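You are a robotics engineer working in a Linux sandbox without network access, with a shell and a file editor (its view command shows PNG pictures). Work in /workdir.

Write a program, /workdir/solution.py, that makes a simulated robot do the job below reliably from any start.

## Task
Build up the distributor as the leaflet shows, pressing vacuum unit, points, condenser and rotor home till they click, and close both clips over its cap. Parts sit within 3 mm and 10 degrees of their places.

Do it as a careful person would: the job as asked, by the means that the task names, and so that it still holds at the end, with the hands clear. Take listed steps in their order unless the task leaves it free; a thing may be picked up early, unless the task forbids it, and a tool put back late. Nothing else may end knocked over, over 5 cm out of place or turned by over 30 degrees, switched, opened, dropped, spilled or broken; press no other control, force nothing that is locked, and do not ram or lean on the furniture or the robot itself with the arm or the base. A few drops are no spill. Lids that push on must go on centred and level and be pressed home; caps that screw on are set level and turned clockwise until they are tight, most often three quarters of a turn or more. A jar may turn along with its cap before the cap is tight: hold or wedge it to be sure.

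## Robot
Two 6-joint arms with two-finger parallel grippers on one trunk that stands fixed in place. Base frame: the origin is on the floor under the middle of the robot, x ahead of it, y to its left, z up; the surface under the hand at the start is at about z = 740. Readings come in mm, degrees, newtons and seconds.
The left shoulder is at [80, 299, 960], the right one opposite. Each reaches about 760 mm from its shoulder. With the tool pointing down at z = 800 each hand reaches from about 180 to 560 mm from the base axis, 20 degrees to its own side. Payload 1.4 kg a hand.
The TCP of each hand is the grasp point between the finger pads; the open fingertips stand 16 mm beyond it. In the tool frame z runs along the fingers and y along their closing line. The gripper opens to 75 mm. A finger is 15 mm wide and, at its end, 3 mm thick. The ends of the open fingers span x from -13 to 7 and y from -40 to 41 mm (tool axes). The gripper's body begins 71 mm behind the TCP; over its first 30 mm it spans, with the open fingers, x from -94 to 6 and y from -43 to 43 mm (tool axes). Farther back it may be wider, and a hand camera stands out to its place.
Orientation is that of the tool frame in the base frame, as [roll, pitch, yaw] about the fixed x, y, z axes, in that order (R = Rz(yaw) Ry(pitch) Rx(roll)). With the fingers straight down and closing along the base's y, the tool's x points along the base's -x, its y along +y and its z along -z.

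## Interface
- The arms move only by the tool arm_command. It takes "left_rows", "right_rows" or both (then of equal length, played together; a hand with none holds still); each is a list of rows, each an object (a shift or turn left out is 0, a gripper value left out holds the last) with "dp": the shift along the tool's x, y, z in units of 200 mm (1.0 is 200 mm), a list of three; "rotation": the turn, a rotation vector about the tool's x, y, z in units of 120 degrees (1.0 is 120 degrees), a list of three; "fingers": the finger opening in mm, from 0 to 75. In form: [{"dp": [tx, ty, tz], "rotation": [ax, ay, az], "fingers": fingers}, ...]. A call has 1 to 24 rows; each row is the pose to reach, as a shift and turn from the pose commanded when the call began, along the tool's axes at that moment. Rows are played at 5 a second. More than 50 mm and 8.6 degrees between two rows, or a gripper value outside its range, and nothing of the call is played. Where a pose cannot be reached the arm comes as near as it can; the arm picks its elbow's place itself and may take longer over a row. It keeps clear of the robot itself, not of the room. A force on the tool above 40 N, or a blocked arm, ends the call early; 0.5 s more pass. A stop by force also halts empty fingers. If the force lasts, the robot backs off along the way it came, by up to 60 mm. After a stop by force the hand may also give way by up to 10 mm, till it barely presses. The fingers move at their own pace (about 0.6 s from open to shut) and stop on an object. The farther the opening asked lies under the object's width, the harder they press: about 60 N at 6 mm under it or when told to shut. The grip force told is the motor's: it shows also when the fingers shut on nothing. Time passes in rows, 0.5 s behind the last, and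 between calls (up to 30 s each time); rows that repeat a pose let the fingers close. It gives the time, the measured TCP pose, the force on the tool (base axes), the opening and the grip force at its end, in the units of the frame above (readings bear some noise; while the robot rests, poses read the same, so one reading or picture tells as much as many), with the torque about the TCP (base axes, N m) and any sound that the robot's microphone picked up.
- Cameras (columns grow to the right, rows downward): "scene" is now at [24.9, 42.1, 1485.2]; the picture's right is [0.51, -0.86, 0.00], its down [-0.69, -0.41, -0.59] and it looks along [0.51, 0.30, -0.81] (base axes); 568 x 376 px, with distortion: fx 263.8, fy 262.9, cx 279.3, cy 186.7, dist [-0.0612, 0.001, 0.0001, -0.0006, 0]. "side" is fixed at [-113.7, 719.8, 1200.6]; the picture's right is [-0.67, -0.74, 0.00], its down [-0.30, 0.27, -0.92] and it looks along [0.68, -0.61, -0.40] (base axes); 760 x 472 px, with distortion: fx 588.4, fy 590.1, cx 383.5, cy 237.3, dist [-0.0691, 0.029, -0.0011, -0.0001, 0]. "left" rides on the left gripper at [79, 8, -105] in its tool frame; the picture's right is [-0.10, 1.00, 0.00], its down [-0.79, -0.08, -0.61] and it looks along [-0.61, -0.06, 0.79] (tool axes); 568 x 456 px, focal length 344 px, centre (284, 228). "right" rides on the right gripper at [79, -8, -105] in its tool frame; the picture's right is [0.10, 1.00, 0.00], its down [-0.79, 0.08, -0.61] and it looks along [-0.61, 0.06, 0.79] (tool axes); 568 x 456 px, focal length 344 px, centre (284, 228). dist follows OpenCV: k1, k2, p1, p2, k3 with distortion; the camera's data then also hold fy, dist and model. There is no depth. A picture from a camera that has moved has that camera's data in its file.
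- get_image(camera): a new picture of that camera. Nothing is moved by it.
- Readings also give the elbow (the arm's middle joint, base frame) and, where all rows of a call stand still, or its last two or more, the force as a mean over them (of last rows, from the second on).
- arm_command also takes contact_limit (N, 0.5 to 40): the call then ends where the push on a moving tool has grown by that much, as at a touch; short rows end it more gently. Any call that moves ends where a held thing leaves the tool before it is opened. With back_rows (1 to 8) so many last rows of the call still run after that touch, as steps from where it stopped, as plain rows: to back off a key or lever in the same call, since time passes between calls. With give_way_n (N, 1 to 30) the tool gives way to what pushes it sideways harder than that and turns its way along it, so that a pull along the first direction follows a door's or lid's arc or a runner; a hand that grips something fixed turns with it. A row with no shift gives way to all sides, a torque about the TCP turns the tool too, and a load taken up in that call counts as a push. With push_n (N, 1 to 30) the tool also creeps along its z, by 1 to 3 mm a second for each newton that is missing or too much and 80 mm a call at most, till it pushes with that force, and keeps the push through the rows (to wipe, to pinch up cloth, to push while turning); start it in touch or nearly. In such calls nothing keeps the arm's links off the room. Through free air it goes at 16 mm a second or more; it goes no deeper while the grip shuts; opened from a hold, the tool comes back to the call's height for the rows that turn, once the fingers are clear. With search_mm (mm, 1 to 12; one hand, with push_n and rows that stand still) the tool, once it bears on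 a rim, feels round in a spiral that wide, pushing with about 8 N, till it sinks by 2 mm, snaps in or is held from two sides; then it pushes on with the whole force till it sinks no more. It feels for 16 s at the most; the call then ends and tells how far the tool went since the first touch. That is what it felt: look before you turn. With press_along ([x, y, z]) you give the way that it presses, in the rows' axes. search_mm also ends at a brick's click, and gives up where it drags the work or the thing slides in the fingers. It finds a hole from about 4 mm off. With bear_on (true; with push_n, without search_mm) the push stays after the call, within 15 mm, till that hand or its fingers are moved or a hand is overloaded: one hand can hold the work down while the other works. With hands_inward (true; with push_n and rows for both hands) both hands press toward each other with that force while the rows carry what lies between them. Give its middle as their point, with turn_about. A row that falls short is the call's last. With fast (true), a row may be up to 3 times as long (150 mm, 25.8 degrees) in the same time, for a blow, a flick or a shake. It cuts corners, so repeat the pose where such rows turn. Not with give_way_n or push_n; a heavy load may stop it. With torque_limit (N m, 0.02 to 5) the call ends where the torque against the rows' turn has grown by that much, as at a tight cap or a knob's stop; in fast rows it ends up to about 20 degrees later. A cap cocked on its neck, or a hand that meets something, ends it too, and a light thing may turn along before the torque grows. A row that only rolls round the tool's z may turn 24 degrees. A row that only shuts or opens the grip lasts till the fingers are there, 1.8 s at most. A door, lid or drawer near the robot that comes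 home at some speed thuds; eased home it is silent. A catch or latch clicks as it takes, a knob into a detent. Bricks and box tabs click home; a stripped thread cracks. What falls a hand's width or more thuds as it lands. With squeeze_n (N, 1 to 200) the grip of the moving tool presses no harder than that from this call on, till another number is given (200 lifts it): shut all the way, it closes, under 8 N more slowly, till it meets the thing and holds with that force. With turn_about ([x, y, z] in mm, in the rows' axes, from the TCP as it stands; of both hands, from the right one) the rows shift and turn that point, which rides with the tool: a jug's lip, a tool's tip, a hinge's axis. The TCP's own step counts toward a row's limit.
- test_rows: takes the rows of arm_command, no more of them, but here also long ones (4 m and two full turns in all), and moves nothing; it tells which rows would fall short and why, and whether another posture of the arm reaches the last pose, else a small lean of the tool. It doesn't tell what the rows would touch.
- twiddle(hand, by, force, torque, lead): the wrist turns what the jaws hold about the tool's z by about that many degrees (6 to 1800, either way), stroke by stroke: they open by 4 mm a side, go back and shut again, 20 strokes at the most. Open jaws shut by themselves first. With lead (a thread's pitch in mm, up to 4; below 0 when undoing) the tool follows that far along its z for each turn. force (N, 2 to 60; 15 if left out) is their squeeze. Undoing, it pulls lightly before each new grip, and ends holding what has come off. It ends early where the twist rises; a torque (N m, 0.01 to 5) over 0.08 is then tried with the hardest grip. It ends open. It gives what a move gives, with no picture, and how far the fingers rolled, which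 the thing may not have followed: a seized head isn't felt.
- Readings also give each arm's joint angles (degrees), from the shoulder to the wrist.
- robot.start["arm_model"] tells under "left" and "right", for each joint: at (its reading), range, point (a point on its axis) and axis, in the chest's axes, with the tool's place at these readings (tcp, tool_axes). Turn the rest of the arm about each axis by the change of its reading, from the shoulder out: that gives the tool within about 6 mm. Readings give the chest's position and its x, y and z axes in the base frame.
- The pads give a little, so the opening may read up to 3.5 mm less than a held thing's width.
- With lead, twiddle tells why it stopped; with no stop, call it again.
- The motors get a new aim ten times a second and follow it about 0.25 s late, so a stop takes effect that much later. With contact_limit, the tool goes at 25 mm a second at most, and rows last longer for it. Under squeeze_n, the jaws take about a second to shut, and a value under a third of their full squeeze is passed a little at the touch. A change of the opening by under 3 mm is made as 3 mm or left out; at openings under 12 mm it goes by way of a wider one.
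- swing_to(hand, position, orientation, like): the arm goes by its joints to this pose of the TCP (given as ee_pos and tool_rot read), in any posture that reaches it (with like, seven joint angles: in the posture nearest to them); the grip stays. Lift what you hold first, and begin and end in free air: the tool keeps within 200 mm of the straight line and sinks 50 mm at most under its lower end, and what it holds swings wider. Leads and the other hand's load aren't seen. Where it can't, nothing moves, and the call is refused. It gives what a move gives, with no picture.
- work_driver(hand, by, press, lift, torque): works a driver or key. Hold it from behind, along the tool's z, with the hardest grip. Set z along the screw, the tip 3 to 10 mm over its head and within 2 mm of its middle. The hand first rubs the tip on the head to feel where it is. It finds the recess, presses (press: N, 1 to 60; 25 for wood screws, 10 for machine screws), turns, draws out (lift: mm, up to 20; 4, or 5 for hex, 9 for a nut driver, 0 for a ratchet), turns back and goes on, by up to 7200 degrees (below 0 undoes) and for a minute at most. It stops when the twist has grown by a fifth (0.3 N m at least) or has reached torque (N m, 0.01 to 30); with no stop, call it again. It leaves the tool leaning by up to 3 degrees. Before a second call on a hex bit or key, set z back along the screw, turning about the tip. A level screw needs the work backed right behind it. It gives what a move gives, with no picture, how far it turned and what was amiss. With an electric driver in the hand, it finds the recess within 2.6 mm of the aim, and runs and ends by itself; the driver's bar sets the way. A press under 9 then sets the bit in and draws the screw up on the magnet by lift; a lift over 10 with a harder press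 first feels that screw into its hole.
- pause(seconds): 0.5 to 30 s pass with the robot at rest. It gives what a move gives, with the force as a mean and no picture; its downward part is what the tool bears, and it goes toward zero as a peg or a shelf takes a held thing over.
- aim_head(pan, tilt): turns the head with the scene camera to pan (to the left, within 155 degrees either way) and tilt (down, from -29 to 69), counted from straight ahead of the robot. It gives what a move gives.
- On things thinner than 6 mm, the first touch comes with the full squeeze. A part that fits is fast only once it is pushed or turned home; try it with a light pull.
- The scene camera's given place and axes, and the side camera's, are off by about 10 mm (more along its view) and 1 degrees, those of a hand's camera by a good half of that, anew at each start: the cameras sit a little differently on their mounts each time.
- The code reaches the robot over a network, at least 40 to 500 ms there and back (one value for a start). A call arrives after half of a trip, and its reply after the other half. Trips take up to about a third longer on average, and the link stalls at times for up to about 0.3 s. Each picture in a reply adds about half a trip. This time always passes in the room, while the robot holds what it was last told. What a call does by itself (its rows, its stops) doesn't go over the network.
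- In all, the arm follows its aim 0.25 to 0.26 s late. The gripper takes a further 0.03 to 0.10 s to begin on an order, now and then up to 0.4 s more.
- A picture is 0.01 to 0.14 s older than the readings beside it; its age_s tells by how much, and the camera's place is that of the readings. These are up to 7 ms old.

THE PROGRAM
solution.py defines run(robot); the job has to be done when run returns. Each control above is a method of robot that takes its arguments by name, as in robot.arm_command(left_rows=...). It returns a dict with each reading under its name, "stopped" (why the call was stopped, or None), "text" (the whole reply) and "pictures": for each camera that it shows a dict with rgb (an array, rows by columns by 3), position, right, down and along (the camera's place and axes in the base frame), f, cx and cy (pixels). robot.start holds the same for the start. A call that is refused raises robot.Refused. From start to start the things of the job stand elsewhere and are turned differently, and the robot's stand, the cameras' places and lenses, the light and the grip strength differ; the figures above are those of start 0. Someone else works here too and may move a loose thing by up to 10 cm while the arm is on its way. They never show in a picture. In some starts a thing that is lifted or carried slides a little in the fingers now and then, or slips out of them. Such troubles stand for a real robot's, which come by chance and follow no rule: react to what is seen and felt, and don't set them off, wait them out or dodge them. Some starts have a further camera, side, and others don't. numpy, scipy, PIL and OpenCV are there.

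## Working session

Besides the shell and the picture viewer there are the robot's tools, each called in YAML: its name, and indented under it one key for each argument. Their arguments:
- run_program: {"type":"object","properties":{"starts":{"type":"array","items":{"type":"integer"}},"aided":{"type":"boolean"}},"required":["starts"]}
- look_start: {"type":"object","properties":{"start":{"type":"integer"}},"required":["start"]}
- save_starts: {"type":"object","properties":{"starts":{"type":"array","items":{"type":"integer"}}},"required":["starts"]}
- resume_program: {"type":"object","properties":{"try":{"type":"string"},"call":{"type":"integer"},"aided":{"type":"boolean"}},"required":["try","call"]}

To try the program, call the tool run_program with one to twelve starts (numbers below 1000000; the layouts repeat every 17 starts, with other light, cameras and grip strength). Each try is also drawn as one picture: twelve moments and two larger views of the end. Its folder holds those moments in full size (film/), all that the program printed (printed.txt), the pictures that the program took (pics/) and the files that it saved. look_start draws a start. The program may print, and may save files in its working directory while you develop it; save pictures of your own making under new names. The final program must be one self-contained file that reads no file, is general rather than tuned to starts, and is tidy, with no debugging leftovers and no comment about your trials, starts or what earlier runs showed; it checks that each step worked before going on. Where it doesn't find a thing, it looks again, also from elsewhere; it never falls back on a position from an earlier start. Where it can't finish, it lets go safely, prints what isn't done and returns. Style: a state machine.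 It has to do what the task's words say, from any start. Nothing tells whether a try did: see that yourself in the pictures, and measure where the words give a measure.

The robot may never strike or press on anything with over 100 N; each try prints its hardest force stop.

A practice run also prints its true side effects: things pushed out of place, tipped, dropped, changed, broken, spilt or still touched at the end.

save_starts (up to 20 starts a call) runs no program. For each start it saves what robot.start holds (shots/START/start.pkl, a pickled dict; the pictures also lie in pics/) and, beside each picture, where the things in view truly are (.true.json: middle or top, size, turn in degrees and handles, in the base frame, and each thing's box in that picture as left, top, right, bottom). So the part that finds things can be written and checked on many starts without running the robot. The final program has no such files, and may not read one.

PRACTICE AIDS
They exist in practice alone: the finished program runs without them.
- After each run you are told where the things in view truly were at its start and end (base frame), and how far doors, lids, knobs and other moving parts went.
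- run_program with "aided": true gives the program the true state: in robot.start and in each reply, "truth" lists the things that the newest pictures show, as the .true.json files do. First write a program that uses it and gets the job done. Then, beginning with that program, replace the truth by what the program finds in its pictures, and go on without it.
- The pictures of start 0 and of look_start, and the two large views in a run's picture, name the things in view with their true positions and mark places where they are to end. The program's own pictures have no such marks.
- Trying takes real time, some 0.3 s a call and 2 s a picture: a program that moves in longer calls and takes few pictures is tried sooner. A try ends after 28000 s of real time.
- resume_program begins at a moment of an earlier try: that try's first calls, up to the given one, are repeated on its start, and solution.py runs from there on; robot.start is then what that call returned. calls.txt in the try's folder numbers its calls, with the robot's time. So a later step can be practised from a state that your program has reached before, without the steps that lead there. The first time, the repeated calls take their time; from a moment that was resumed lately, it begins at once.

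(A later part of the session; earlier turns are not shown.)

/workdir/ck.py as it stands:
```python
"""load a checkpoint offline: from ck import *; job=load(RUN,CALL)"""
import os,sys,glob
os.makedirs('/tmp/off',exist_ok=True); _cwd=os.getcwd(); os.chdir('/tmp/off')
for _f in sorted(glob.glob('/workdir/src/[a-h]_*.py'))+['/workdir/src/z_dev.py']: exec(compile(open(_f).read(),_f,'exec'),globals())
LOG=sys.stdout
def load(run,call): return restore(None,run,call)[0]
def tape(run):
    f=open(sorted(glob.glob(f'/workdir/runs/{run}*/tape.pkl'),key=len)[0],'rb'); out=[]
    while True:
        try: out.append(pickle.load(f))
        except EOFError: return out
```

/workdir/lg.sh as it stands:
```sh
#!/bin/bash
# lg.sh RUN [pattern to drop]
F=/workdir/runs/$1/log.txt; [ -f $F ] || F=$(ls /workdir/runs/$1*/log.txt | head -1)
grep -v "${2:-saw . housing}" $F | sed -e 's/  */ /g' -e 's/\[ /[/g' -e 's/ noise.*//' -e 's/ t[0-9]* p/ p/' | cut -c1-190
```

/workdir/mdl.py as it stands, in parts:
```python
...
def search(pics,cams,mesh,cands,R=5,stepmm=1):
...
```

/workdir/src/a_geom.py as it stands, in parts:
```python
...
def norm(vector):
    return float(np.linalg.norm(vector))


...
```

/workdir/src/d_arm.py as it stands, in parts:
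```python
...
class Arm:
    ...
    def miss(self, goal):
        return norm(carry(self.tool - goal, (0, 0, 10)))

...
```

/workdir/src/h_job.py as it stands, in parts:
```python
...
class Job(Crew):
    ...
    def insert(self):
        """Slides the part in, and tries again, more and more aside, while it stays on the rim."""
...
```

```bash
cd /workdir && ./lg.sh 050_start107 "saw . housing\|STATE \(choose\|recover\|convey\)" | awk '{c=substr($1,2)+0; if (c>=68 && c<=104) print}' | cut -c1-200 | head -60; cat t45.py; grep -c "" /dev/null; for d in runs/04[0-8]* runs/050*; do grep -h "TEXT stopped" $d/log.txt | cut -c1-150 | sed "s|^|$(basename $d) |"; done | grep -v "left the tool" | head -30
```

```text
[69 p19] held vacuum unit 0.41 0.75 1.00 vs prior [0.29 -0.06 -0.17 -0.43 -0.55 -0.04] open 44.5
[69 p19] SIGHT miss [-39.32 -0.19 0.13] rot [1. 0.1 -0.4] F [1.4 0.2 -0.4] truth [([413.0, 175.0, 794.0], -91.0, 90)]
[70 p19] glide [-0.1 0.3 -0.8] lag [-0.2 0.4 -0.3 0.2 -0.1 -0. ]
[71 p20] held vacuum unit 0.40 0.65 1.00 vs prior [0.35 -0.05 -0.21 -0.41 -0.48 -0.14] open 44.5
[71 p20] SIGHT miss [-20.89 -0. -0.34] rot [0. 0.1 -0.1] F [-1.7 0.6 0.2] truth [([431.0, 175.0, 793.0], -90.0, 90)]
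[71 p20] STATE insert 
[72 p20] glide [-1. -0.6 -0.2] lag [-0.4 0.5 -0.5 0.3 -0.2 -0. ]
[73 p20] glide [-0.4 -0.8 0.1] lag [-0.4 0.5 -0.5 0.3 -0.2 -0.2]
[74 p20] glide [-0.4 -0. -0.1] lag [-0.5 0.5 -0.4 0.1 -0.2 -0.1]
[75 p20] glide [-0.3 0.8 0.5] lag [-0.4 0.7 -0.5 0.1 -0.3 -0.1]
[76 p20] wiggle [-6.8 0.8 0.4] -> [-1.9 -0.1 1.1] F [-2.2 0.6 -1.9]
[77 p21] held vacuum unit 0.40 0.68 1.00 vs prior [0.45 0.02 -0.27 0.44 -0.32 -0.49] open 44.5
[77 p21] SIGHT miss [-2.25 0.09 0.75] rot [-1. -1.1 -0.1] F [-2.2 0.6 -1.9] truth [([450.0, 175.0, 794.0], -90.0, 91)]
[78 p21] glide [-2.4 0.3 -0.2] lag [0.3 1. -1.4 0.9 0.3 0.1]
[78 p21] STATE press 
[79 p21] wiggle [-2.4 0.3 -0.1] -> [-1. 0.9 0.1] F [-5.6 1.3 -0.7]
[80 p21] push 8 miss [-0.9 0.6 1. ] F [-2.7 -1. -1.9] clicks 0
[81 p21] push 14 miss [-0.6 2.1 0.9] F [-2.2 -0.3 -1.9] clicks 0
[82 p21] push 19 miss [-0.6 2. 0.9] F [-5.3 0.5 -1. ] clicks 0
[83 p21] TEXT stopped in row 10 (left hand): the arm was blocked; the commanded pose is now the measured one None [] []
[83 p21] push 24 miss [-17.8 4. -2.3] F [-1.7 0.2 -0.6] clicks 0
[83 p21] STATE shift_grip 
[84 p21] push 0 miss [5.8 0.9 -3.8] F [-1.9 0.4 1.7] clicks 0
[86 p21] SETBACK shift_grip the left hand is held up
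[88 p21] TEXT None None [] ["left hand out of reach, approached as far as the arm can: row 1 (row 1: the arm can't take that pose from this posture; short by 0.0 mm and 5.0 degrees)"]
[88 p21] SETBACK recover the left arm was stopped: out of reach
[90 p21] glide [19. -7.9 6.4] lag [-0.5 -3.3 6.5 -3.1 -0.3 -0.3]
[90 p21] STATE seek 
[94 p22] saw l cap 0.45 0.87 0.24 at [628.34 -118.75 789.8 ] miss [0.26 -0.17 0.48 0. -0.06 0.03]
[94 p22] saw l plate 0.63 0.79 1.00 at [467.96 23.83 748.86] miss [0.28 -0.12 -0.26 -0.02 -0.05 0.27]
[94 p22] saw l vacuum unit 0.45 0.67 1.00 at [459.51 191.51 760.96] miss [-0.06 0. 0.13 1.55 -0. 0. ]
[94 p22] STATE approach vacuum unit left tilt 20/20 w6 cost 0.3 final False firm True shoved True from [459.51 191.51 760.96] to [487.76 150.1 747.93]
[97 p23] saw l vacuum unit 0.33 0.73 1.00 at [460.26 191.43 761.21] miss [0. -0. -0.01 1.87 -0. -0. ]
[97 p23] STATE shove 
[98 p23] glide [-1.5 0.2 -1.4] lag [0.3 0.3 0.5 -0.7 0.3 0.4]
[99 p23] glide [4. 0.2 3.1] lag [0.3 0.6 -0.1 -0.6 0. 0.1]
[100 p23] glide [-0.1 0.6 0.5] lag [-0.2 0.7 0.4 0.2 -0.1 -0.1]
[101 p23] glide [-0.4 2.7 -0.1] lag [0.4 1. -0.7 0.4 -0.4 0.3]
[102 p23] glide [-0.1 0.1 -0.6] lag [-0.3 -0.8 0.5 0.2 -0.3 -0.4]
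[102 p23] SETBACK choose no way was found to seat the vacuum unit
[102 p23] STATE seek 
from ck import *
def tr(r,name):
    t=r.get('truth',[]); t=t.get('things',[]) if isinstance(t,dict) else t
    return [(x['centre'],x.get('yaw'),x.get('tilt')) for x in t if name in x['name']]
run,arm,name,a,b=sys.argv[1:6]; T=tape(run)
for i in range(int(a),min(int(b)+1,len(T))):
    n,k,r=T[i]; print(i,n[:3],len(k.get(arm+'_rows',[])),r.get('t'),r.get(arm+'_ee_pos'),r.get(arm+'_opening'),r.get('heard'),tr(r,name))
0
040_start11 [60 t169 p17] TEXT stopped in row 10 (left hand): the arm was blocked; the commanded pose is now the measured one snap [] []
040_start9 [58 t173 p16] TEXT stopped in row 10 (left hand): the arm was blocked; the commanded pose is now the measured one None [] []
040_start9 [59 t176 p16] TEXT stopped in row 9 (left hand): the arm was blocked; the commanded pose is now the measured one snap [] []
041_start22 [81 t192 p22] TEXT stopped in row 10 (left hand): the arm was blocked; the commanded pose is now the measured one snap [] []
041_start24 [58 t167 p17] TEXT stopped in row 10 (left hand): the arm was blocked; the commanded pose is now the measured one snap [] []
041_start30 [502 t1105 p104] TEXT stopped in row 9 (left hand): the force on the tool passed its limit at 40 N (the readings are from after the stop); the command
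041_start32 [83 t245 p21] TEXT stopped in row 21 (left hand): the arm was blocked; the commanded pose is now the measured one snap [] []
042_start18 [76 t205 p21] TEXT stopped in row 10 (left hand): the arm was blocked; the commanded pose is now the measured one snap [] []
042_start19 [145 t387 p41] TEXT stopped in row 24 (right hand): the arm was blocked; the commanded pose is now the measured one snap [] []
042_start23 [100 t253 p35] TEXT stopped in row 9 (left hand): the arm was blocked; the commanded pose is now the measured one snap [] []
042_start23 [287 t640 p75] TEXT stopped in row 4 (left hand): the arm was blocked; the commanded pose is now the measured one None [] []
042_start27 [618 t1367 p121] TEXT stopped in row 8 (left hand): the force on the tool passed its limit at 40 N (the readings are from after the stop); the command
044_start52 [644 t1399 p136] TEXT stopped in row 9 (left hand): the force on the tool passed its limit at 40 N (the readings are from after the stop); the command
044_start52 [665 t1464 p137] TEXT stopped in row 9 (right hand): the force on the tool passed its limit at 40 N (the readings are from after the stop); the comman
044_start65 [522 t1222 p121] TEXT stopped in row 8 (right hand): the force on the tool passed its limit at 40 N (the readings are from after the stop); the comman
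048_start38 [62 t157 p17] TEXT stopped in row 24 (left hand): the arm was blocked; the commanded pose is now the measured one snap [] []
050_start102 [83 t213 p21] TEXT stopped in row 9 (left hand): the arm was blocked; the commanded pose is now the measured one snap [] []
050_start103 [61 t158 p17] TEXT stopped in row 10 (left hand): the arm was blocked; the commanded pose is now the measured one None [] []
050_start103 [112 t294 p29] TEXT stopped in row 9 (left hand): the arm was blocked; the commanded pose is now the measured one None [] []
050_start103 [208 t532 p46] TEXT stopped in row 24 (left hand): the arm was blocked; the commanded pose is now the measured one snap [] []
050_start104 [108 t274 p28] TEXT stopped in row 24 (right hand): the arm was blocked; the commanded pose is now the measured one snap [] []
050_start106 [64 t190 p17] TEXT stopped in row 24 (left hand): the arm was blocked; the commanded pose is now the measured one snap [] []
050_start107 [83 t227 p21] TEXT stopped in row 10 (left hand): the arm was blocked; the commanded pose is now the measured one None [] []
050_start107 [159 t416 p35] TEXT stopped in row 10 (left hand): the arm was blocked; the commanded pose is now the measured one snap [] []
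050_start108 [83 t224 p27] TEXT stopped in row 10 (left hand): the arm was blocked; the commanded pose is now the measured one snap [] []
050_start109 [69 t186 p20] TEXT stopped in row 10 (left hand): the arm was blocked; the commanded pose is now the measured one None [] []
050_start109 [70 t189 p20] TEXT stopped in row 9 (left hand): the arm was blocked; the commanded pose is now the measured one snap [] []
050_start110 [456 t1085 p102] TEXT stopped in row 8 (left hand): the force on the tool passed its limit at 40 N (the readings are from after the stop); the command
```

```bash
cd /workdir && cat > t59.py <<'E'
from ck import *
import re
os.chdir('/workdir')
for d in sorted(glob.glob('runs/04[0-48]_*')+glob.glob('runs/050_*')):
    L=open(d+'/log.txt').read().split('\n'); cur=None; out=[]
    for l in L:
        m=re.search(r'STATE line_up vacuum unit (\w+) tilt -?\d+/(-?\d+)',l)
        if m: cur=True; out.append(f'| {m[1][0]}{m[2]}')
        elif 'STATE line_up' in l: cur=False
        if cur:
            if 'was blocked' in l: out.append('B'+re.search(r'row (\d+)',l)[1])
            m=re.search(r'push (\d+) miss.*clicks (\d+)',l)
            if m and m[1]!='0': out.append(m[1]+('*' if m[2]!='0' else ''))
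    if out: print(d[5:],' '.join(out))
E
python3 t59.py; cat > /tmp/t.py <<'E'
import sys; sys.path.insert(0,'/workdir')
from ck import *
for run,cs in (('050_start103',(60,61,112,208)),('050_start107',(82,83)),('050_start109',(69,70))):
  T=tape(run)
  for i in cs:
    n,k,r=T[i]; rows=k['left_rows']; p=T[i-1][2]
    print(run,i,len(rows),[round(norm(x['dp'])*200) for x in rows],[round(norm(x['rotation'])*120) for x in rows],'dt',round(r['t']-p['t'],1)); print('    ',[l for l in r['text'].split('\n') if not l.startswith(('left_','right_','t:','chest','head','truth'))][:3], r['left_joint angles'])
E
python3 /tmp/t.py | cut -c1-600
```

```text
040_start11 | l24 8 14 19 B10 24*
040_start12 | l24 8 14 19 24*
040_start3 | r25 8 14 19 24*
040_start9 | l24 8 14 19 B10 24 B9 24*
041_start22 | l24 8 14 19 B10 24*
041_start24 | l24 8 14 19 B10 24*
041_start25 | l23 8 14 19 24*
041_start26 | l24 8 14 19*
041_start30 | l24 8 14 19 24*
041_start31 | r24 8 14 19 24 24 24*
041_start32 | l24 8 14 19 24 B21 24*
041_start33 | l24 8 14 19*
042_start17 | l23 8 14 19*
042_start18 | l24 8 14 19 B10 24*
042_start19 | r24 8 14 19 24 B24 24*
042_start21 | l24 8 14 19*
042_start23 | l30 8 14 19 B9 24*
042_start27 | l23 8 14 19*
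042_start37 | r23 8 14 19 24*
042_start48 | r24 8 14 19 24*
044_start44 | l24 8 14 19 24*
044_start51 | l23 8 14 19*
044_start52 | l23 8 14 19*
044_start54 | r24 8 14 19 24*
044_start58 | l24 8 14 19*
044_start65 | r24 8 14 19 24 24*
048_start38 | l24 8 14 19 24 B24 24*
048_start42 | l24 8 14 19 24 24*
048_start47 | l23 8 14 19 24*
048_start51 | l23 8 14 19*
050_start100 | l23 8 14 19*
050_start101 | l24 8 14 19*
050_start102 | l24 8 14 19 B9 24*
050_start103 | l18 8 14 19 B10 24 | l18 8 14 19 B9 24 | l49 8 14 19 24 B24 24*
050_start104 | r23 8 14 19 24 B24 24*
050_start105 | r24 8 14 19 24*
050_start106 | l24 8 14 19 24 B24 24*
050_start107 | l24 8 14 19 B10 24 | l48 | l23 8 14 19 B10 24*
050_start108 | l29 8 14 19 B10 24*
050_start109 | l24 8 14 19 B10 24 B9 24*
050_start110 | l23 8 14 19 24*
050_start111 | l24 8 14 19*
050_start103 60 16 [19, 39, 59, 78, 98, 118, 138, 138, 138, 118, 98, 78, 59, 39, 19, 0] [4, 8, 12, 16, 20, 24, 28, 28, 28, 24, 20, 16, 12, 8, 4, 0] dt 3.8
     ["left joints allow a turn about the tool's z of: [140.0, -100.0]"] [17.6, 34.4, 0.0, 103.0, 26.8, 95.2, 21.1]
050_start103 61 16 [25, 51, 77, 103, 129, 155, 181, 181, 181, 155, 129, 103, 77, 51, 25, 0] [5, 11, 16, 21, 26, 32, 37, 37, 37, 32, 26, 21, 16, 11, 5, 0] dt 2.4
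     ["left joints allow a turn about the tool's z of: [140.0, -100.0]", 'stops so far: 1', 'stopped in row 10 (left hand): the arm was blocked; the commanded pose is now the measured one'] [17.5, 34.4, 0.0, 103.1, 30.8, 94.0, 21.4]
050_start103 112 16 [26, 51, 77, 103, 129, 156, 182, 182, 182, 156, 129, 103, 77, 51, 25, 0] [5, 11, 16, 21, 26, 32, 37, 37, 37, 32, 26, 21, 16, 11, 5, 0] dt 2.4
     ["left joints allow a turn about the tool's z of: [140.0, -100.0]", 'stops so far: 2', 'stopped in row 9 (left hand): the arm was blocked; the commanded pose is now the measured one'] [17.6, 34.8, 0.0, 102.2, 32.0, 94.2, 21.2]
050_start103 208 24 [22, 44, 65, 87, 109, 130, 151, 152, 152, 153, 153, 153, 154, 154, 154, 153, 153, 153, 152, 152, 151, 130, 109, 87] [4, 8, 13, 17, 21, 25, 30, 29, 29, 28, 28, 28, 27, 27, 27, 28, 28, 28, 29, 29, 30, 25, 21, 17] dt 6.0
     ["left joints allow a turn about the tool's z of: [140.0, -100.0]", 'heard: snap', 'stops so far: 3'] [22.2, 24.8, 0.0, 137.0, -27.7, 106.0, 19.7]
050_start107 82 16 [19, 39, 58, 78, 98, 117, 137, 137, 137, 117, 98, 78, 58, 39, 19, 0] [4, 8, 12, 16, 20, 24, 28, 28, 28, 24, 20, 16, 12, 8, 4, 0] dt 4.0
     ["left joints allow a turn about the tool's z of: [140.0, -100.0]"] [18.2, 33.4, 0.0, 106.2, 22.1, 97.1, 17.2]
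050_start107 83 16 [25, 51, 77, 102, 128, 154, 180, 180, 180, 154, 128, 102, 77, 51, 25, 0] [5, 10, 16, 21, 26, 31, 36, 36, 36, 31, 26, 21, 16, 10, 5, 0] dt 2.5
     ["left joints allow a turn about the tool's z of: [140.0, -100.0]", 'stops so far: 1', 'stopped in row 10 (left hand): the arm was blocked; the commanded pose is now the measured one'] [18.2, 33.3, 0.0, 106.3, 26.2, 95.9, 17.4]
050_start109 69 16 [25, 51, 77, 102, 128, 154, 180, 180, 180, 154, 128, 102, 77, 51, 25, 0] [5, 10, 15, 21, 26, 31, 36, 36, 36, 31, 26, 21, 15, 10, 5, 0] dt 2.6
     ["left joints allow a turn about the tool's z of: [140.0, -100.0]", 'stops so far: 1', 'stopped in row 10 (left hand): the arm was blocked; the commanded pose is now the measured one'] [17.9, 31.0, 0.0, 110.5, 20.2, 94.1, 14.5]
050_start109 70 24 [32, 64, 96, 129, 161, 193, 226, 226, 226, 226, 226, 226, 226, 226, 226, 226, 226, 226, 226, 226, 226, 200, 175, 149] [7, 13, 20, 26, 33, 40, 46, 46, 45, 45, 45, 44, 44, 43, 44, 44, 45, 45, 45, 46, 46, 41, 36, 31] dt 2.5
     ["left joints allow a turn about the tool's z of: [140.0, -100.0]", 'heard: snap', 'stops so far: 2'] [17.9, 31.1, 0.0, 110.7, 16.9, 95.0, 14.5]
```

```bash
cd /workdir && f(){ ./lg.sh $1 "saw . housing\|STATE \(choose\|recover\|convey\)" | awk -v a=$2 -v b=$3 '{c=substr($1,2)+0; if (c>=a && c<=b) print}' | cut -c1-180; }; f 050_start104 325 350; echo; f 050_start111 358 380; echo; f 050_start111 420 432; echo; f 050_start102 315 348
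```

```text
[325 p71] saw r plate 0.67 0.80 0.25 at [455.73 -71.59 823.03] miss [0.13 0.4 0.13 0.04 -0.02 0.01]
[325 p71] saw r shaft 0.49 0.81 0.99 at [459.8 -71.74 820.59] miss [-0.12 -0.56 -0.06 0.24 0.27 -0.08]
[325 p71] STATE approach weight right tilt 10/10 w15.3 cost 1.3 final True firm True shoved False from [287.89 122.44 744.3 ] to [459.75 -71.22 845.6 ]
[328 p72] saw r weight 0.61 0.54 1.00 at [288.75 128.16 744.36] miss [0.01 -0.01 0.76 -0.11 -0.11 0. ]
[328 p72] STATE grip 
[329 p72] glide [-1.8 -1.5 -0.8] lag [-0. 1. -0.9 -0.1 -0.4 -0.7]
[330 p73] saw r weight 0.59 0.20 0.99 at [288.94 128.22 744.47] miss [0.02 -0.39 1.12 -0.17 -0.14 0.22]
[331 p73] glide [-2.3 -2.9 6.3] lag [0. 1.7 -0.4 -1.5 -0. -0.4]
[332 p73] glide [-2. -2.8 11.1] lag [-0. 1.8 0.4 -2.7 0.3 0. ]
[333 p73] glide [-1.9 -3.2 10.8] lag [-0. 2. 0.3 -2.3 0.3 -0.4]
[334 p73] glide [-2. -3.3 10.7] lag [-0.1 2.1 0.3 -2.1 0.3 -0.5]
[335 p73] glide [-1.9 -3.2 10.7] lag [-0.1 2. 0.6 -2.3 0.3 -0.4]
[335 p73] SETBACK grip the fingers do not get round the weight
[337 p73] glide [-0.5 -1.9 -3.5] lag [-0. -0.9 -0.1 0.2 0.2 0.1]
[337 p73] STATE approach weight right tilt 20/20 w15.3 cost 3.3 final True firm True shoved False from [288.94 128.22 744.47] to [459.75 -71.22 845.6 ]
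[339 p74] saw r weight 0.64 0.59 1.00 at [288.86 131.92 744.38] miss [0.02 -0.01 1.09 -0.16 -0.27 -0. ]
[339 p74] STATE grip 
[340 p74] glide [-2.9 -1.5 -1.6] lag [0.2 0.7 0.1 -0.6 -0.1 -0.2]
[341 p75] saw r weight 0.60 0.51 0.80 at [288.13 132.43 744.46] miss [1.07 0.84 1.12 -0.06 -0.25 0.24]
[342 p75] glide [0.3 -2.2 0.3] lag [0.3 0.9 -0.5 -0.7 0.2 0.3]
[343 p75] glide [0.5 -0.9 3.5] lag [0.5 1.4 -0.5 -1.2 -0.2 0.4]
[344 p75] glide [0.5 -1.1 3.4] lag [0.5 1.8 -0.4 -0.9 0.4 0.4]
[345 p75] glide [0.6 -1.1 3.5] lag [0.5 1.4 -0.2 -1. 0.4 0.3]
[346 p75] glide [0.5 -1. 3.5] lag [0.4 1.4 0.2 -1. 0.3 0.3]
[348 p75] glide [-1.2 -1.2 -4.9] lag [0.2 -0.9 -0.9 0.9 0.2 0.1]
[350 p76] held weight 0.54 0.61 0.77 vs prior [-0.39 0.94 -1.03 -1.79 -0.59 -6.48] open 16.3
[350 p76] STATE line_up weight right tilt 19/19 w15.3 cost 0.7 final True firm True shoved False from [288.13 132.43 744.46] to [459.75 -71.22 845.6 ]

[358 p75] saw l plate 0.59 0.85 0.18 at [513.62 122.49 822.96] miss [0.85 -0.03 0.1 -0. -0.1 0.03]
[358 p75] saw l shaft 0.54 0.80 0.79 at [517.8 121.93 820.79] miss [-0.71 0.98 -0.27 0.09 -0.02 -0.18]
[358 p75] saw l weight 0.63 0.97 0.98 at [506.26 136.13 850.09] miss [0.67 1.01 0.18 0.07 -0.04 -1.27]
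[358 p75] STATE approach weight left tilt 10/10 w15.3 cost 3.5 final False firm True shoved False from [341.93 -116.86 744.3 ] to [380.94 291.33 740.04]
[360 p76] saw l weight 0.57 0.58 1.00 at [342.68 -120.02 744.39] miss [0.01 -0.01 0.98 -0.16 -0.09 0. ]
[360 p76] STATE grip 
[361 p76] glide [-2.1 1.2 0.5] lag [0.2 1.3 -0.4 -0.2 0.2 0.2]
[362 p77] saw l weight 0.53 0.52 1.00 at [342.2 -120.35 744.46] miss [-0.87 -0.41 0.81 -0.13 -0.03 -0.46]
[363 p77] glide [-2.2 3.7 -1.7] lag [0.2 0.6 1.3 -2. 0.2 -0.3]
[364 p77] glide [-2.9 4. 3.3] lag [0.2 0.5 1.1 -2.6 0.2 -0.1]
[365 p77] glide [-2.7 4.2 3.5] lag [0.2 0.8 0.5 -2.1 0.2 0.3]
[366 p77] glide [-3.2 4.1 3. ] lag [0.2 0.9 1. -2.4 0.2 0.3]
[367 p77] glide [-2.6 4.3 3.4] lag [0.2 1.3 0.3 -1.9 0.2 0.2]
[367 p77] SETBACK grip the fingers do not get round the weight
[369 p77] glide [-0.5 0.9 -3.4] lag [0.2 -1.2 0.5 -0.5 0.1 0.3]
[369 p77] STATE approach weight right tilt 0/0 w15.3 cost 3.9 final False firm True shoved False from [342.2 -120.35 744.46] to [364.34 -130.8 740.83]
[376 p78] saw r weight 0.66 0.70 1.00 at [343.8 -110.36 744.31] miss [-0. -0. 0.63 -0.01 0.04 -0. ]
[376 p78] STATE approach weight right tilt 0/0 w15.3 cost 3.8 final False firm True shoved False from [343.8 -110.36 744.31] to [364.46 -106.4 740.79]
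[378 p79] saw r weight 0.66 0.71 1.00 at [343.48 -110.12 744.31] miss [-0.01 0. 0.38 0.01 0.13 0. ]
[378 p79] STATE grip 
[379 p79] glide [-2.8 -1.4 -4.6] lag [0.1 0.3 -0. -0. -0.3 0.2]
[380 p80] saw r weight 0.66 0.36 1.00 at [343.46 -109.87 744.31] miss [0.14 0.85 0.21 0.04 0.13 -0.04]

[420 p87] saw l weight 0.63 0.56 1.00 at [345.65 -115.92 744.37] miss [-0.01 0.01 0.9 0.18 0.13 0. ]
[420 p87] STATE approach weight left tilt 20/20 w15.3 cost 2.7 final True firm True shoved False from [345.65 -115.92 744.37] to [517.89 121.84 845.78]
[422 p88] saw l weight 0.62 0.57 1.00 at [344.13 -116.84 744.38] miss [-0.01 0.02 0.88 0.2 0.16 0. ]
[422 p88] STATE grip 
[423 p88] glide [-0.8 0.5 -0.4] lag [0.3 0.8 0.4 -0.7 0.3 0.2]
[424 p89] saw l weight 0.59 0.44 1.00 at [344.3 -117.27 744.48] miss [-0.38 0.64 1.18 0.15 0.1 -0.74]
[425 p89] glide [-3.7 4.6 -0.9] lag [0.3 1.1 -0.3 -1.3 -0. -0.3]
[426 p89] glide [-3.4 5.9 3.4] lag [0.4 1.4 0.2 -4. 0.3 -0.1]
[427 p89] glide [-4.6 5.4 3.6] lag [0.2 1.9 0.6 -3.1 0.2 0.2]
[428 p89] glide [-4.2 6. 3.5] lag [-0.3 1.6 0.6 -2.9 0.2 0.2]
[429 p89] glide [-3.9 6. 3.4] lag [-0.2 1.5 0.8 -3.1 0.4 0.2]
[429 p89] SETBACK grip the fingers do not get round the weight
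[431 p89] glide [1.1 -0.7 -2.3] lag [-0.1 -1. 0.5 -0.1 0.4 0.3]
[431 p89] STATE approach weight left tilt 20/20 w15.3 cost 4.7 final True firm True shoved False from [344.3 -117.27 744.48] to [517.9 121.84 845.78]

[315 p68] saw l plate 0.59 0.84 0.34 at [517.87 178.71 823.04] miss [0.33 -0.07 -0.01 0. -0.04 0.05]
[315 p68] saw l shaft 0.53 0.87 0.78 at [522.31 178.68 820.82] miss [-0.33 1.26 -0.07 -0. 0.12 0. ]
[315 p68] saw l weight 0.57 0.79 0.98 at [511.6 192.92 850.24] miss [0.8 -0.01 0.31 -0.06 -0.06 -1.27]
[315 p68] STATE approach weight left tilt 24/24 w15.3 cost 22.3 final False firm False shoved False from [580.64 93.75 744.3 ] to [343.82 162.5 740.47]
[317 p69] saw l plate 0.45 0.29 0.16 at [517.88 178.68 823.03] miss [0.55 0.09 -0.08 0.02 0.16 0.12]
[317 p69] saw l shaft 0.52 0.48 0.17 at [522.18 178.84 820.87] miss [-0.87 1.23 0.45 -0.11 0.19 -0.06]
[317 p69] saw l weight 0.66 0.47 0.44 at [580.22 93.37 744.3 ] miss [0. 0. -0.02 0.02 -0.03 0. ]
[317 p69] STATE grip 
[318 p69] glide [-1. 0. -0.3] lag [-0.2 0.8 -0.1 -0.2 -0.4 -0.2]
[319 p70] saw l weight 0.69 0.60 0.86 at [580.33 93.35 744.28] miss [0.25 0.11 -0.1 0.04 0.01 -0.2 ]
[320 p70] glide [-0.1 -0.9 0.9] lag [-0.3 0.7 0.1 -0.6 -0.3 -0.2]
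[321 p70] glide [1.4 -0.9 5.1] lag [-0.4 1.3 -0. -0.5 0.3 -0.1]
[322 p70] glide [1.3 -1. 4.9] lag [-0.4 1.9 -0.1 0.3 -0.2 0.2]
[323 p70] glide [1.6 -1.1 5.2] lag [-0.3 0.8 1.1 -0.7 0.4 0.2]
[324 p70] glide [2.2 -0.9 5. ] lag [-0.3 1.1 0.6 -0.6 0.4 0.1]
[325 p70] SETBACK grip the fingers did not close on the weight as they should
[327 p70] glide [0.6 1. -4. ] lag [0.5 -1.2 0.2 0.7 0.4 0.4]
[327 p70] STATE approach weight right tilt 42/42 w15.3 cost 24.3 final False firm False shoved False from [580.33 93.35 744.28] to [353.69 39.75 740.62]
[334 p71] saw r weight 0.70 0.78 0.95 at [587.53 101.43 744.27] miss [0. 0. -0.03 0.03 -0.03 0. ]
[334 p71] STATE approach weight right tilt 50/50 w15.3 cost 21.9 final False firm False shoved False from [587.53 101.43 744.27] to [338. 157.14 740.47]
[336 p72] saw r weight 0.70 0.70 0.92 at [587.6 101.05 744.27] miss [-0. 0. -0.36 0.02 0.01 0. ]
[336 p72] STATE grip 
[337 p72] glide [1.4 0.1 1.7] lag [0.3 0.7 -0. -0.3 0.2 0.3]
[338 p73] saw r weight 0.70 0.47 0.90 at [587.57 101.34 744.21] miss [-0.77 0.26 -0.87 -0.04 0.05 0.04]
[339 p73] glide [-2.5 -1.2 -2.5] lag [0.3 1.2 -1.5 1. 0.3 0.3]
[340 p73] glide [-1.3 -2.3 -0.6] lag [0.5 1.3 -0.3 0.2 0.4 0.5]
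[341 p73] glide [1.5 -0.4 -0.4] lag [0.5 0.8 0.7 -0.7 0.5 0.1]
[342 p73] glide [2.1 0.5 0.7] lag [0.4 -0.8 0.3 0. 0.4 -0.2]
[343 p73] glide [1.2 0.2 0.5] lag [0.4 -1. 0.7 0.3 0.3 0.4]
[344 p73] SETBACK grip the fingers did not close on the weight as they should
[346 p73] glide [-1.1 -0.9 -4.3] lag [-0.3 -1.1 0.2 -0.2 -0.3 -0.2]
[346 p73] STATE approach weight right tilt 50/50 w15.3 cost 23.9 final False firm False shoved False from [587.57 101.34 744.21] to [338.04 157.21 740.46]
[348 p74] SETBACK approach the weight is no longer where it was
```

```bash
cd /workdir && cat t48.py | head -30; for d in runs/04[0-4]_* runs/048_* runs/050_*; do grep -h "left the tool" $d/log.txt | grep TEXT | cut -c1-60 | sed "s|^|$(basename $d) |"; done; ./lg.sh 050_start100 "saw . housing\|STATE \(choose\|recover\|convey\)" | awk '{c=substr($1,2)+0; if (c>=118 && c<=130) print}' | cut -c1-180; python3 t45.py 050_start100 left plate 118 127
```

```text
from ck import *
import re
for d in sorted(glob.glob('/workdir/runs/04[012]_start*')):
    L=open(d+'/log.txt').read().split('\n'); T=None; last=''
    for l in L:
        if 'STATE approach' in l: last=' '.join(l.split()[5:11])
        if 'SETBACK' in l and ('did not close' in l or 'left the tool' in l):
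            T=T or tape(os.path.basename(d)); c=int(l[1:].split()[0]); r=T[c][2]; arm='left' if 'left_rows' in T[c][1] else 'right'
            txt=''
            if 'left the tool' in l:
                kind=last.split()[0][:5]
                for k in range(c,min(c+25,len(T))):
                    tr=T[k][2].get('truth',{}); tr=tr.get('things',[]) if isinstance(tr,dict) else tr
                    s=[(t['centre'],t.get('tilt')) for t in tr if kind in t['name']]
                    if s and T[k][0]=='get_image': txt=str(s)
                    if 'get_image'==T[k][0] and s and k>c+6: break
            print(os.path.basename(d),c,last,'CLOSE' if 'close' in l else 'SLIP',r[arm+'_opening'],np.round(r[arm+'_ee_pos']),txt)
041_start24 [113 t297 p29] TEXT stopped in row 14 (left hand): the held 
041_start24 [153 t392 p37] TEXT stopped in row 11 (left hand): the held 
041_start24 [231 t580 p52] TEXT stopped in row 8 (left hand): the held t
041_start26 [99 t232 p23] TEXT stopped in row 5 (left hand): the held th
042_start17 [407 t872 p91] TEXT stopped in row 7 (left hand): the held t
042_start18 [95 t250 p24] TEXT stopped in row 7 (left hand): the held th
042_start18 [113 t290 p28] TEXT stopped in row 6 (left hand): the held t
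042_start18 [484 t1161 p100] TEXT stopped in row 6 (right hand): the hel
042_start19 [348 t827 p84] TEXT stopped in row 14 (right hand): the held
042_start21 [154 t327 p44] TEXT stopped in row 7 (left hand): the held t
042_start48 [166 t383 p44] TEXT stopped in row 5 (right hand): the held 
043_start19 [461 t1054 p110] TEXT stopped in row 5 (right hand): the hel
044_start51 [143 t327 p36] TEXT stopped in row 7 (left hand): the held t
044_start52 [253 t568 p54] TEXT stopped in row 7 (left hand): the held t
044_start52 [371 t832 p81] TEXT stopped in row 10 (left hand): the held 
044_start52 [418 t939 p90] TEXT stopped in row 6 (left hand): the held t
050_start100 [123 t294 p30] TEXT stopped in row 24 (left hand): the held 
[118 p29] glide [0.6 0.1 1.4] lag [-0.3 0.9 -0.3 0.2 0.3 -0.4]
[120 p29] glide [-1. -0.8 -2.9] lag [-0.3 -1.1 -0.2 0.2 0. -0.4]
[122 p30] held plate 0.53 0.75 0.90 vs prior [0.71 -0.09 -0.24 -0.44 -0.27 0.34] open 22.5
[122 p30] STATE line_up plate left tilt 10/10 w23.2 cost 0.1 final True firm True shoved False from [399.84 512.77 748.97] to [501.82 127.79 814.01]
[123 p30] TEXT stopped in row 24 (left hand): the held thing left the tool; the commanded pose is now the measured one None [] []
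[123 p30] SETBACK line_up the left arm was stopped: stopped in row 24 (left hand): the held thing left the tool; the commanded pose is now the measured one
[125 p30] STATE seek 
[128 p31] saw l cap 0.49 0.72 1.00 at [547.04 -202.53 789.72] miss [-1.87 -0.18 0.33 0.13 0.08 -0.18]
[130 p32] saw l cap 0.49 0.58 1.00 at [546.84 -202.81 789.69] miss [-0.63 0.48 -0.4 0.14 0.02 -0.22]
118 arm 3 281.7 [413.0, 519.3, 762.0] 31.4 None [([413.0, 510.0, 749.0], 29.0, 0)]
119 arm 4 283.3 [413.2, 520.1, 762.2] 22.5 None [([414.0, 510.0, 749.0], 29.0, 0)]
120 arm 10 285.9 [412.0, 519.1, 771.4] 22.5 None [([412.0, 509.0, 757.0], 29.0, 1)]
121 arm 6 287.7 [410.3, 518.3, 798.4] 22.5 None [([410.0, 508.0, 784.0], 29.0, 1)]
122 get 0 None None None None [([410.0, 509.0, 785.0], 29.0, 1)]
123 arm 24 294.1 [514.7, 145.9, 904.5] 0.0 None [([516.0, 175.0, 833.0], -78.0, 2)]
124 arm 4 295.5 [514.7, 145.9, 904.4] 0.0 None [([516.0, 175.0, 833.0], -78.0, 2)]
125 arm 4 297.1 [514.8, 146.1, 904.5] 30.9 None [([516.0, 175.0, 833.0], -78.0, 2)]
126 swi 0 298.2 [515.0, 146.5, 904.9] 30.9 None [([516.0, 175.0, 833.0], -78.0, 2)]
127 arm 16 302.0 [423.9, 171.5, 947.2] 30.9 None [([516.0, 175.0, 833.0], -78.0, 2)]
```

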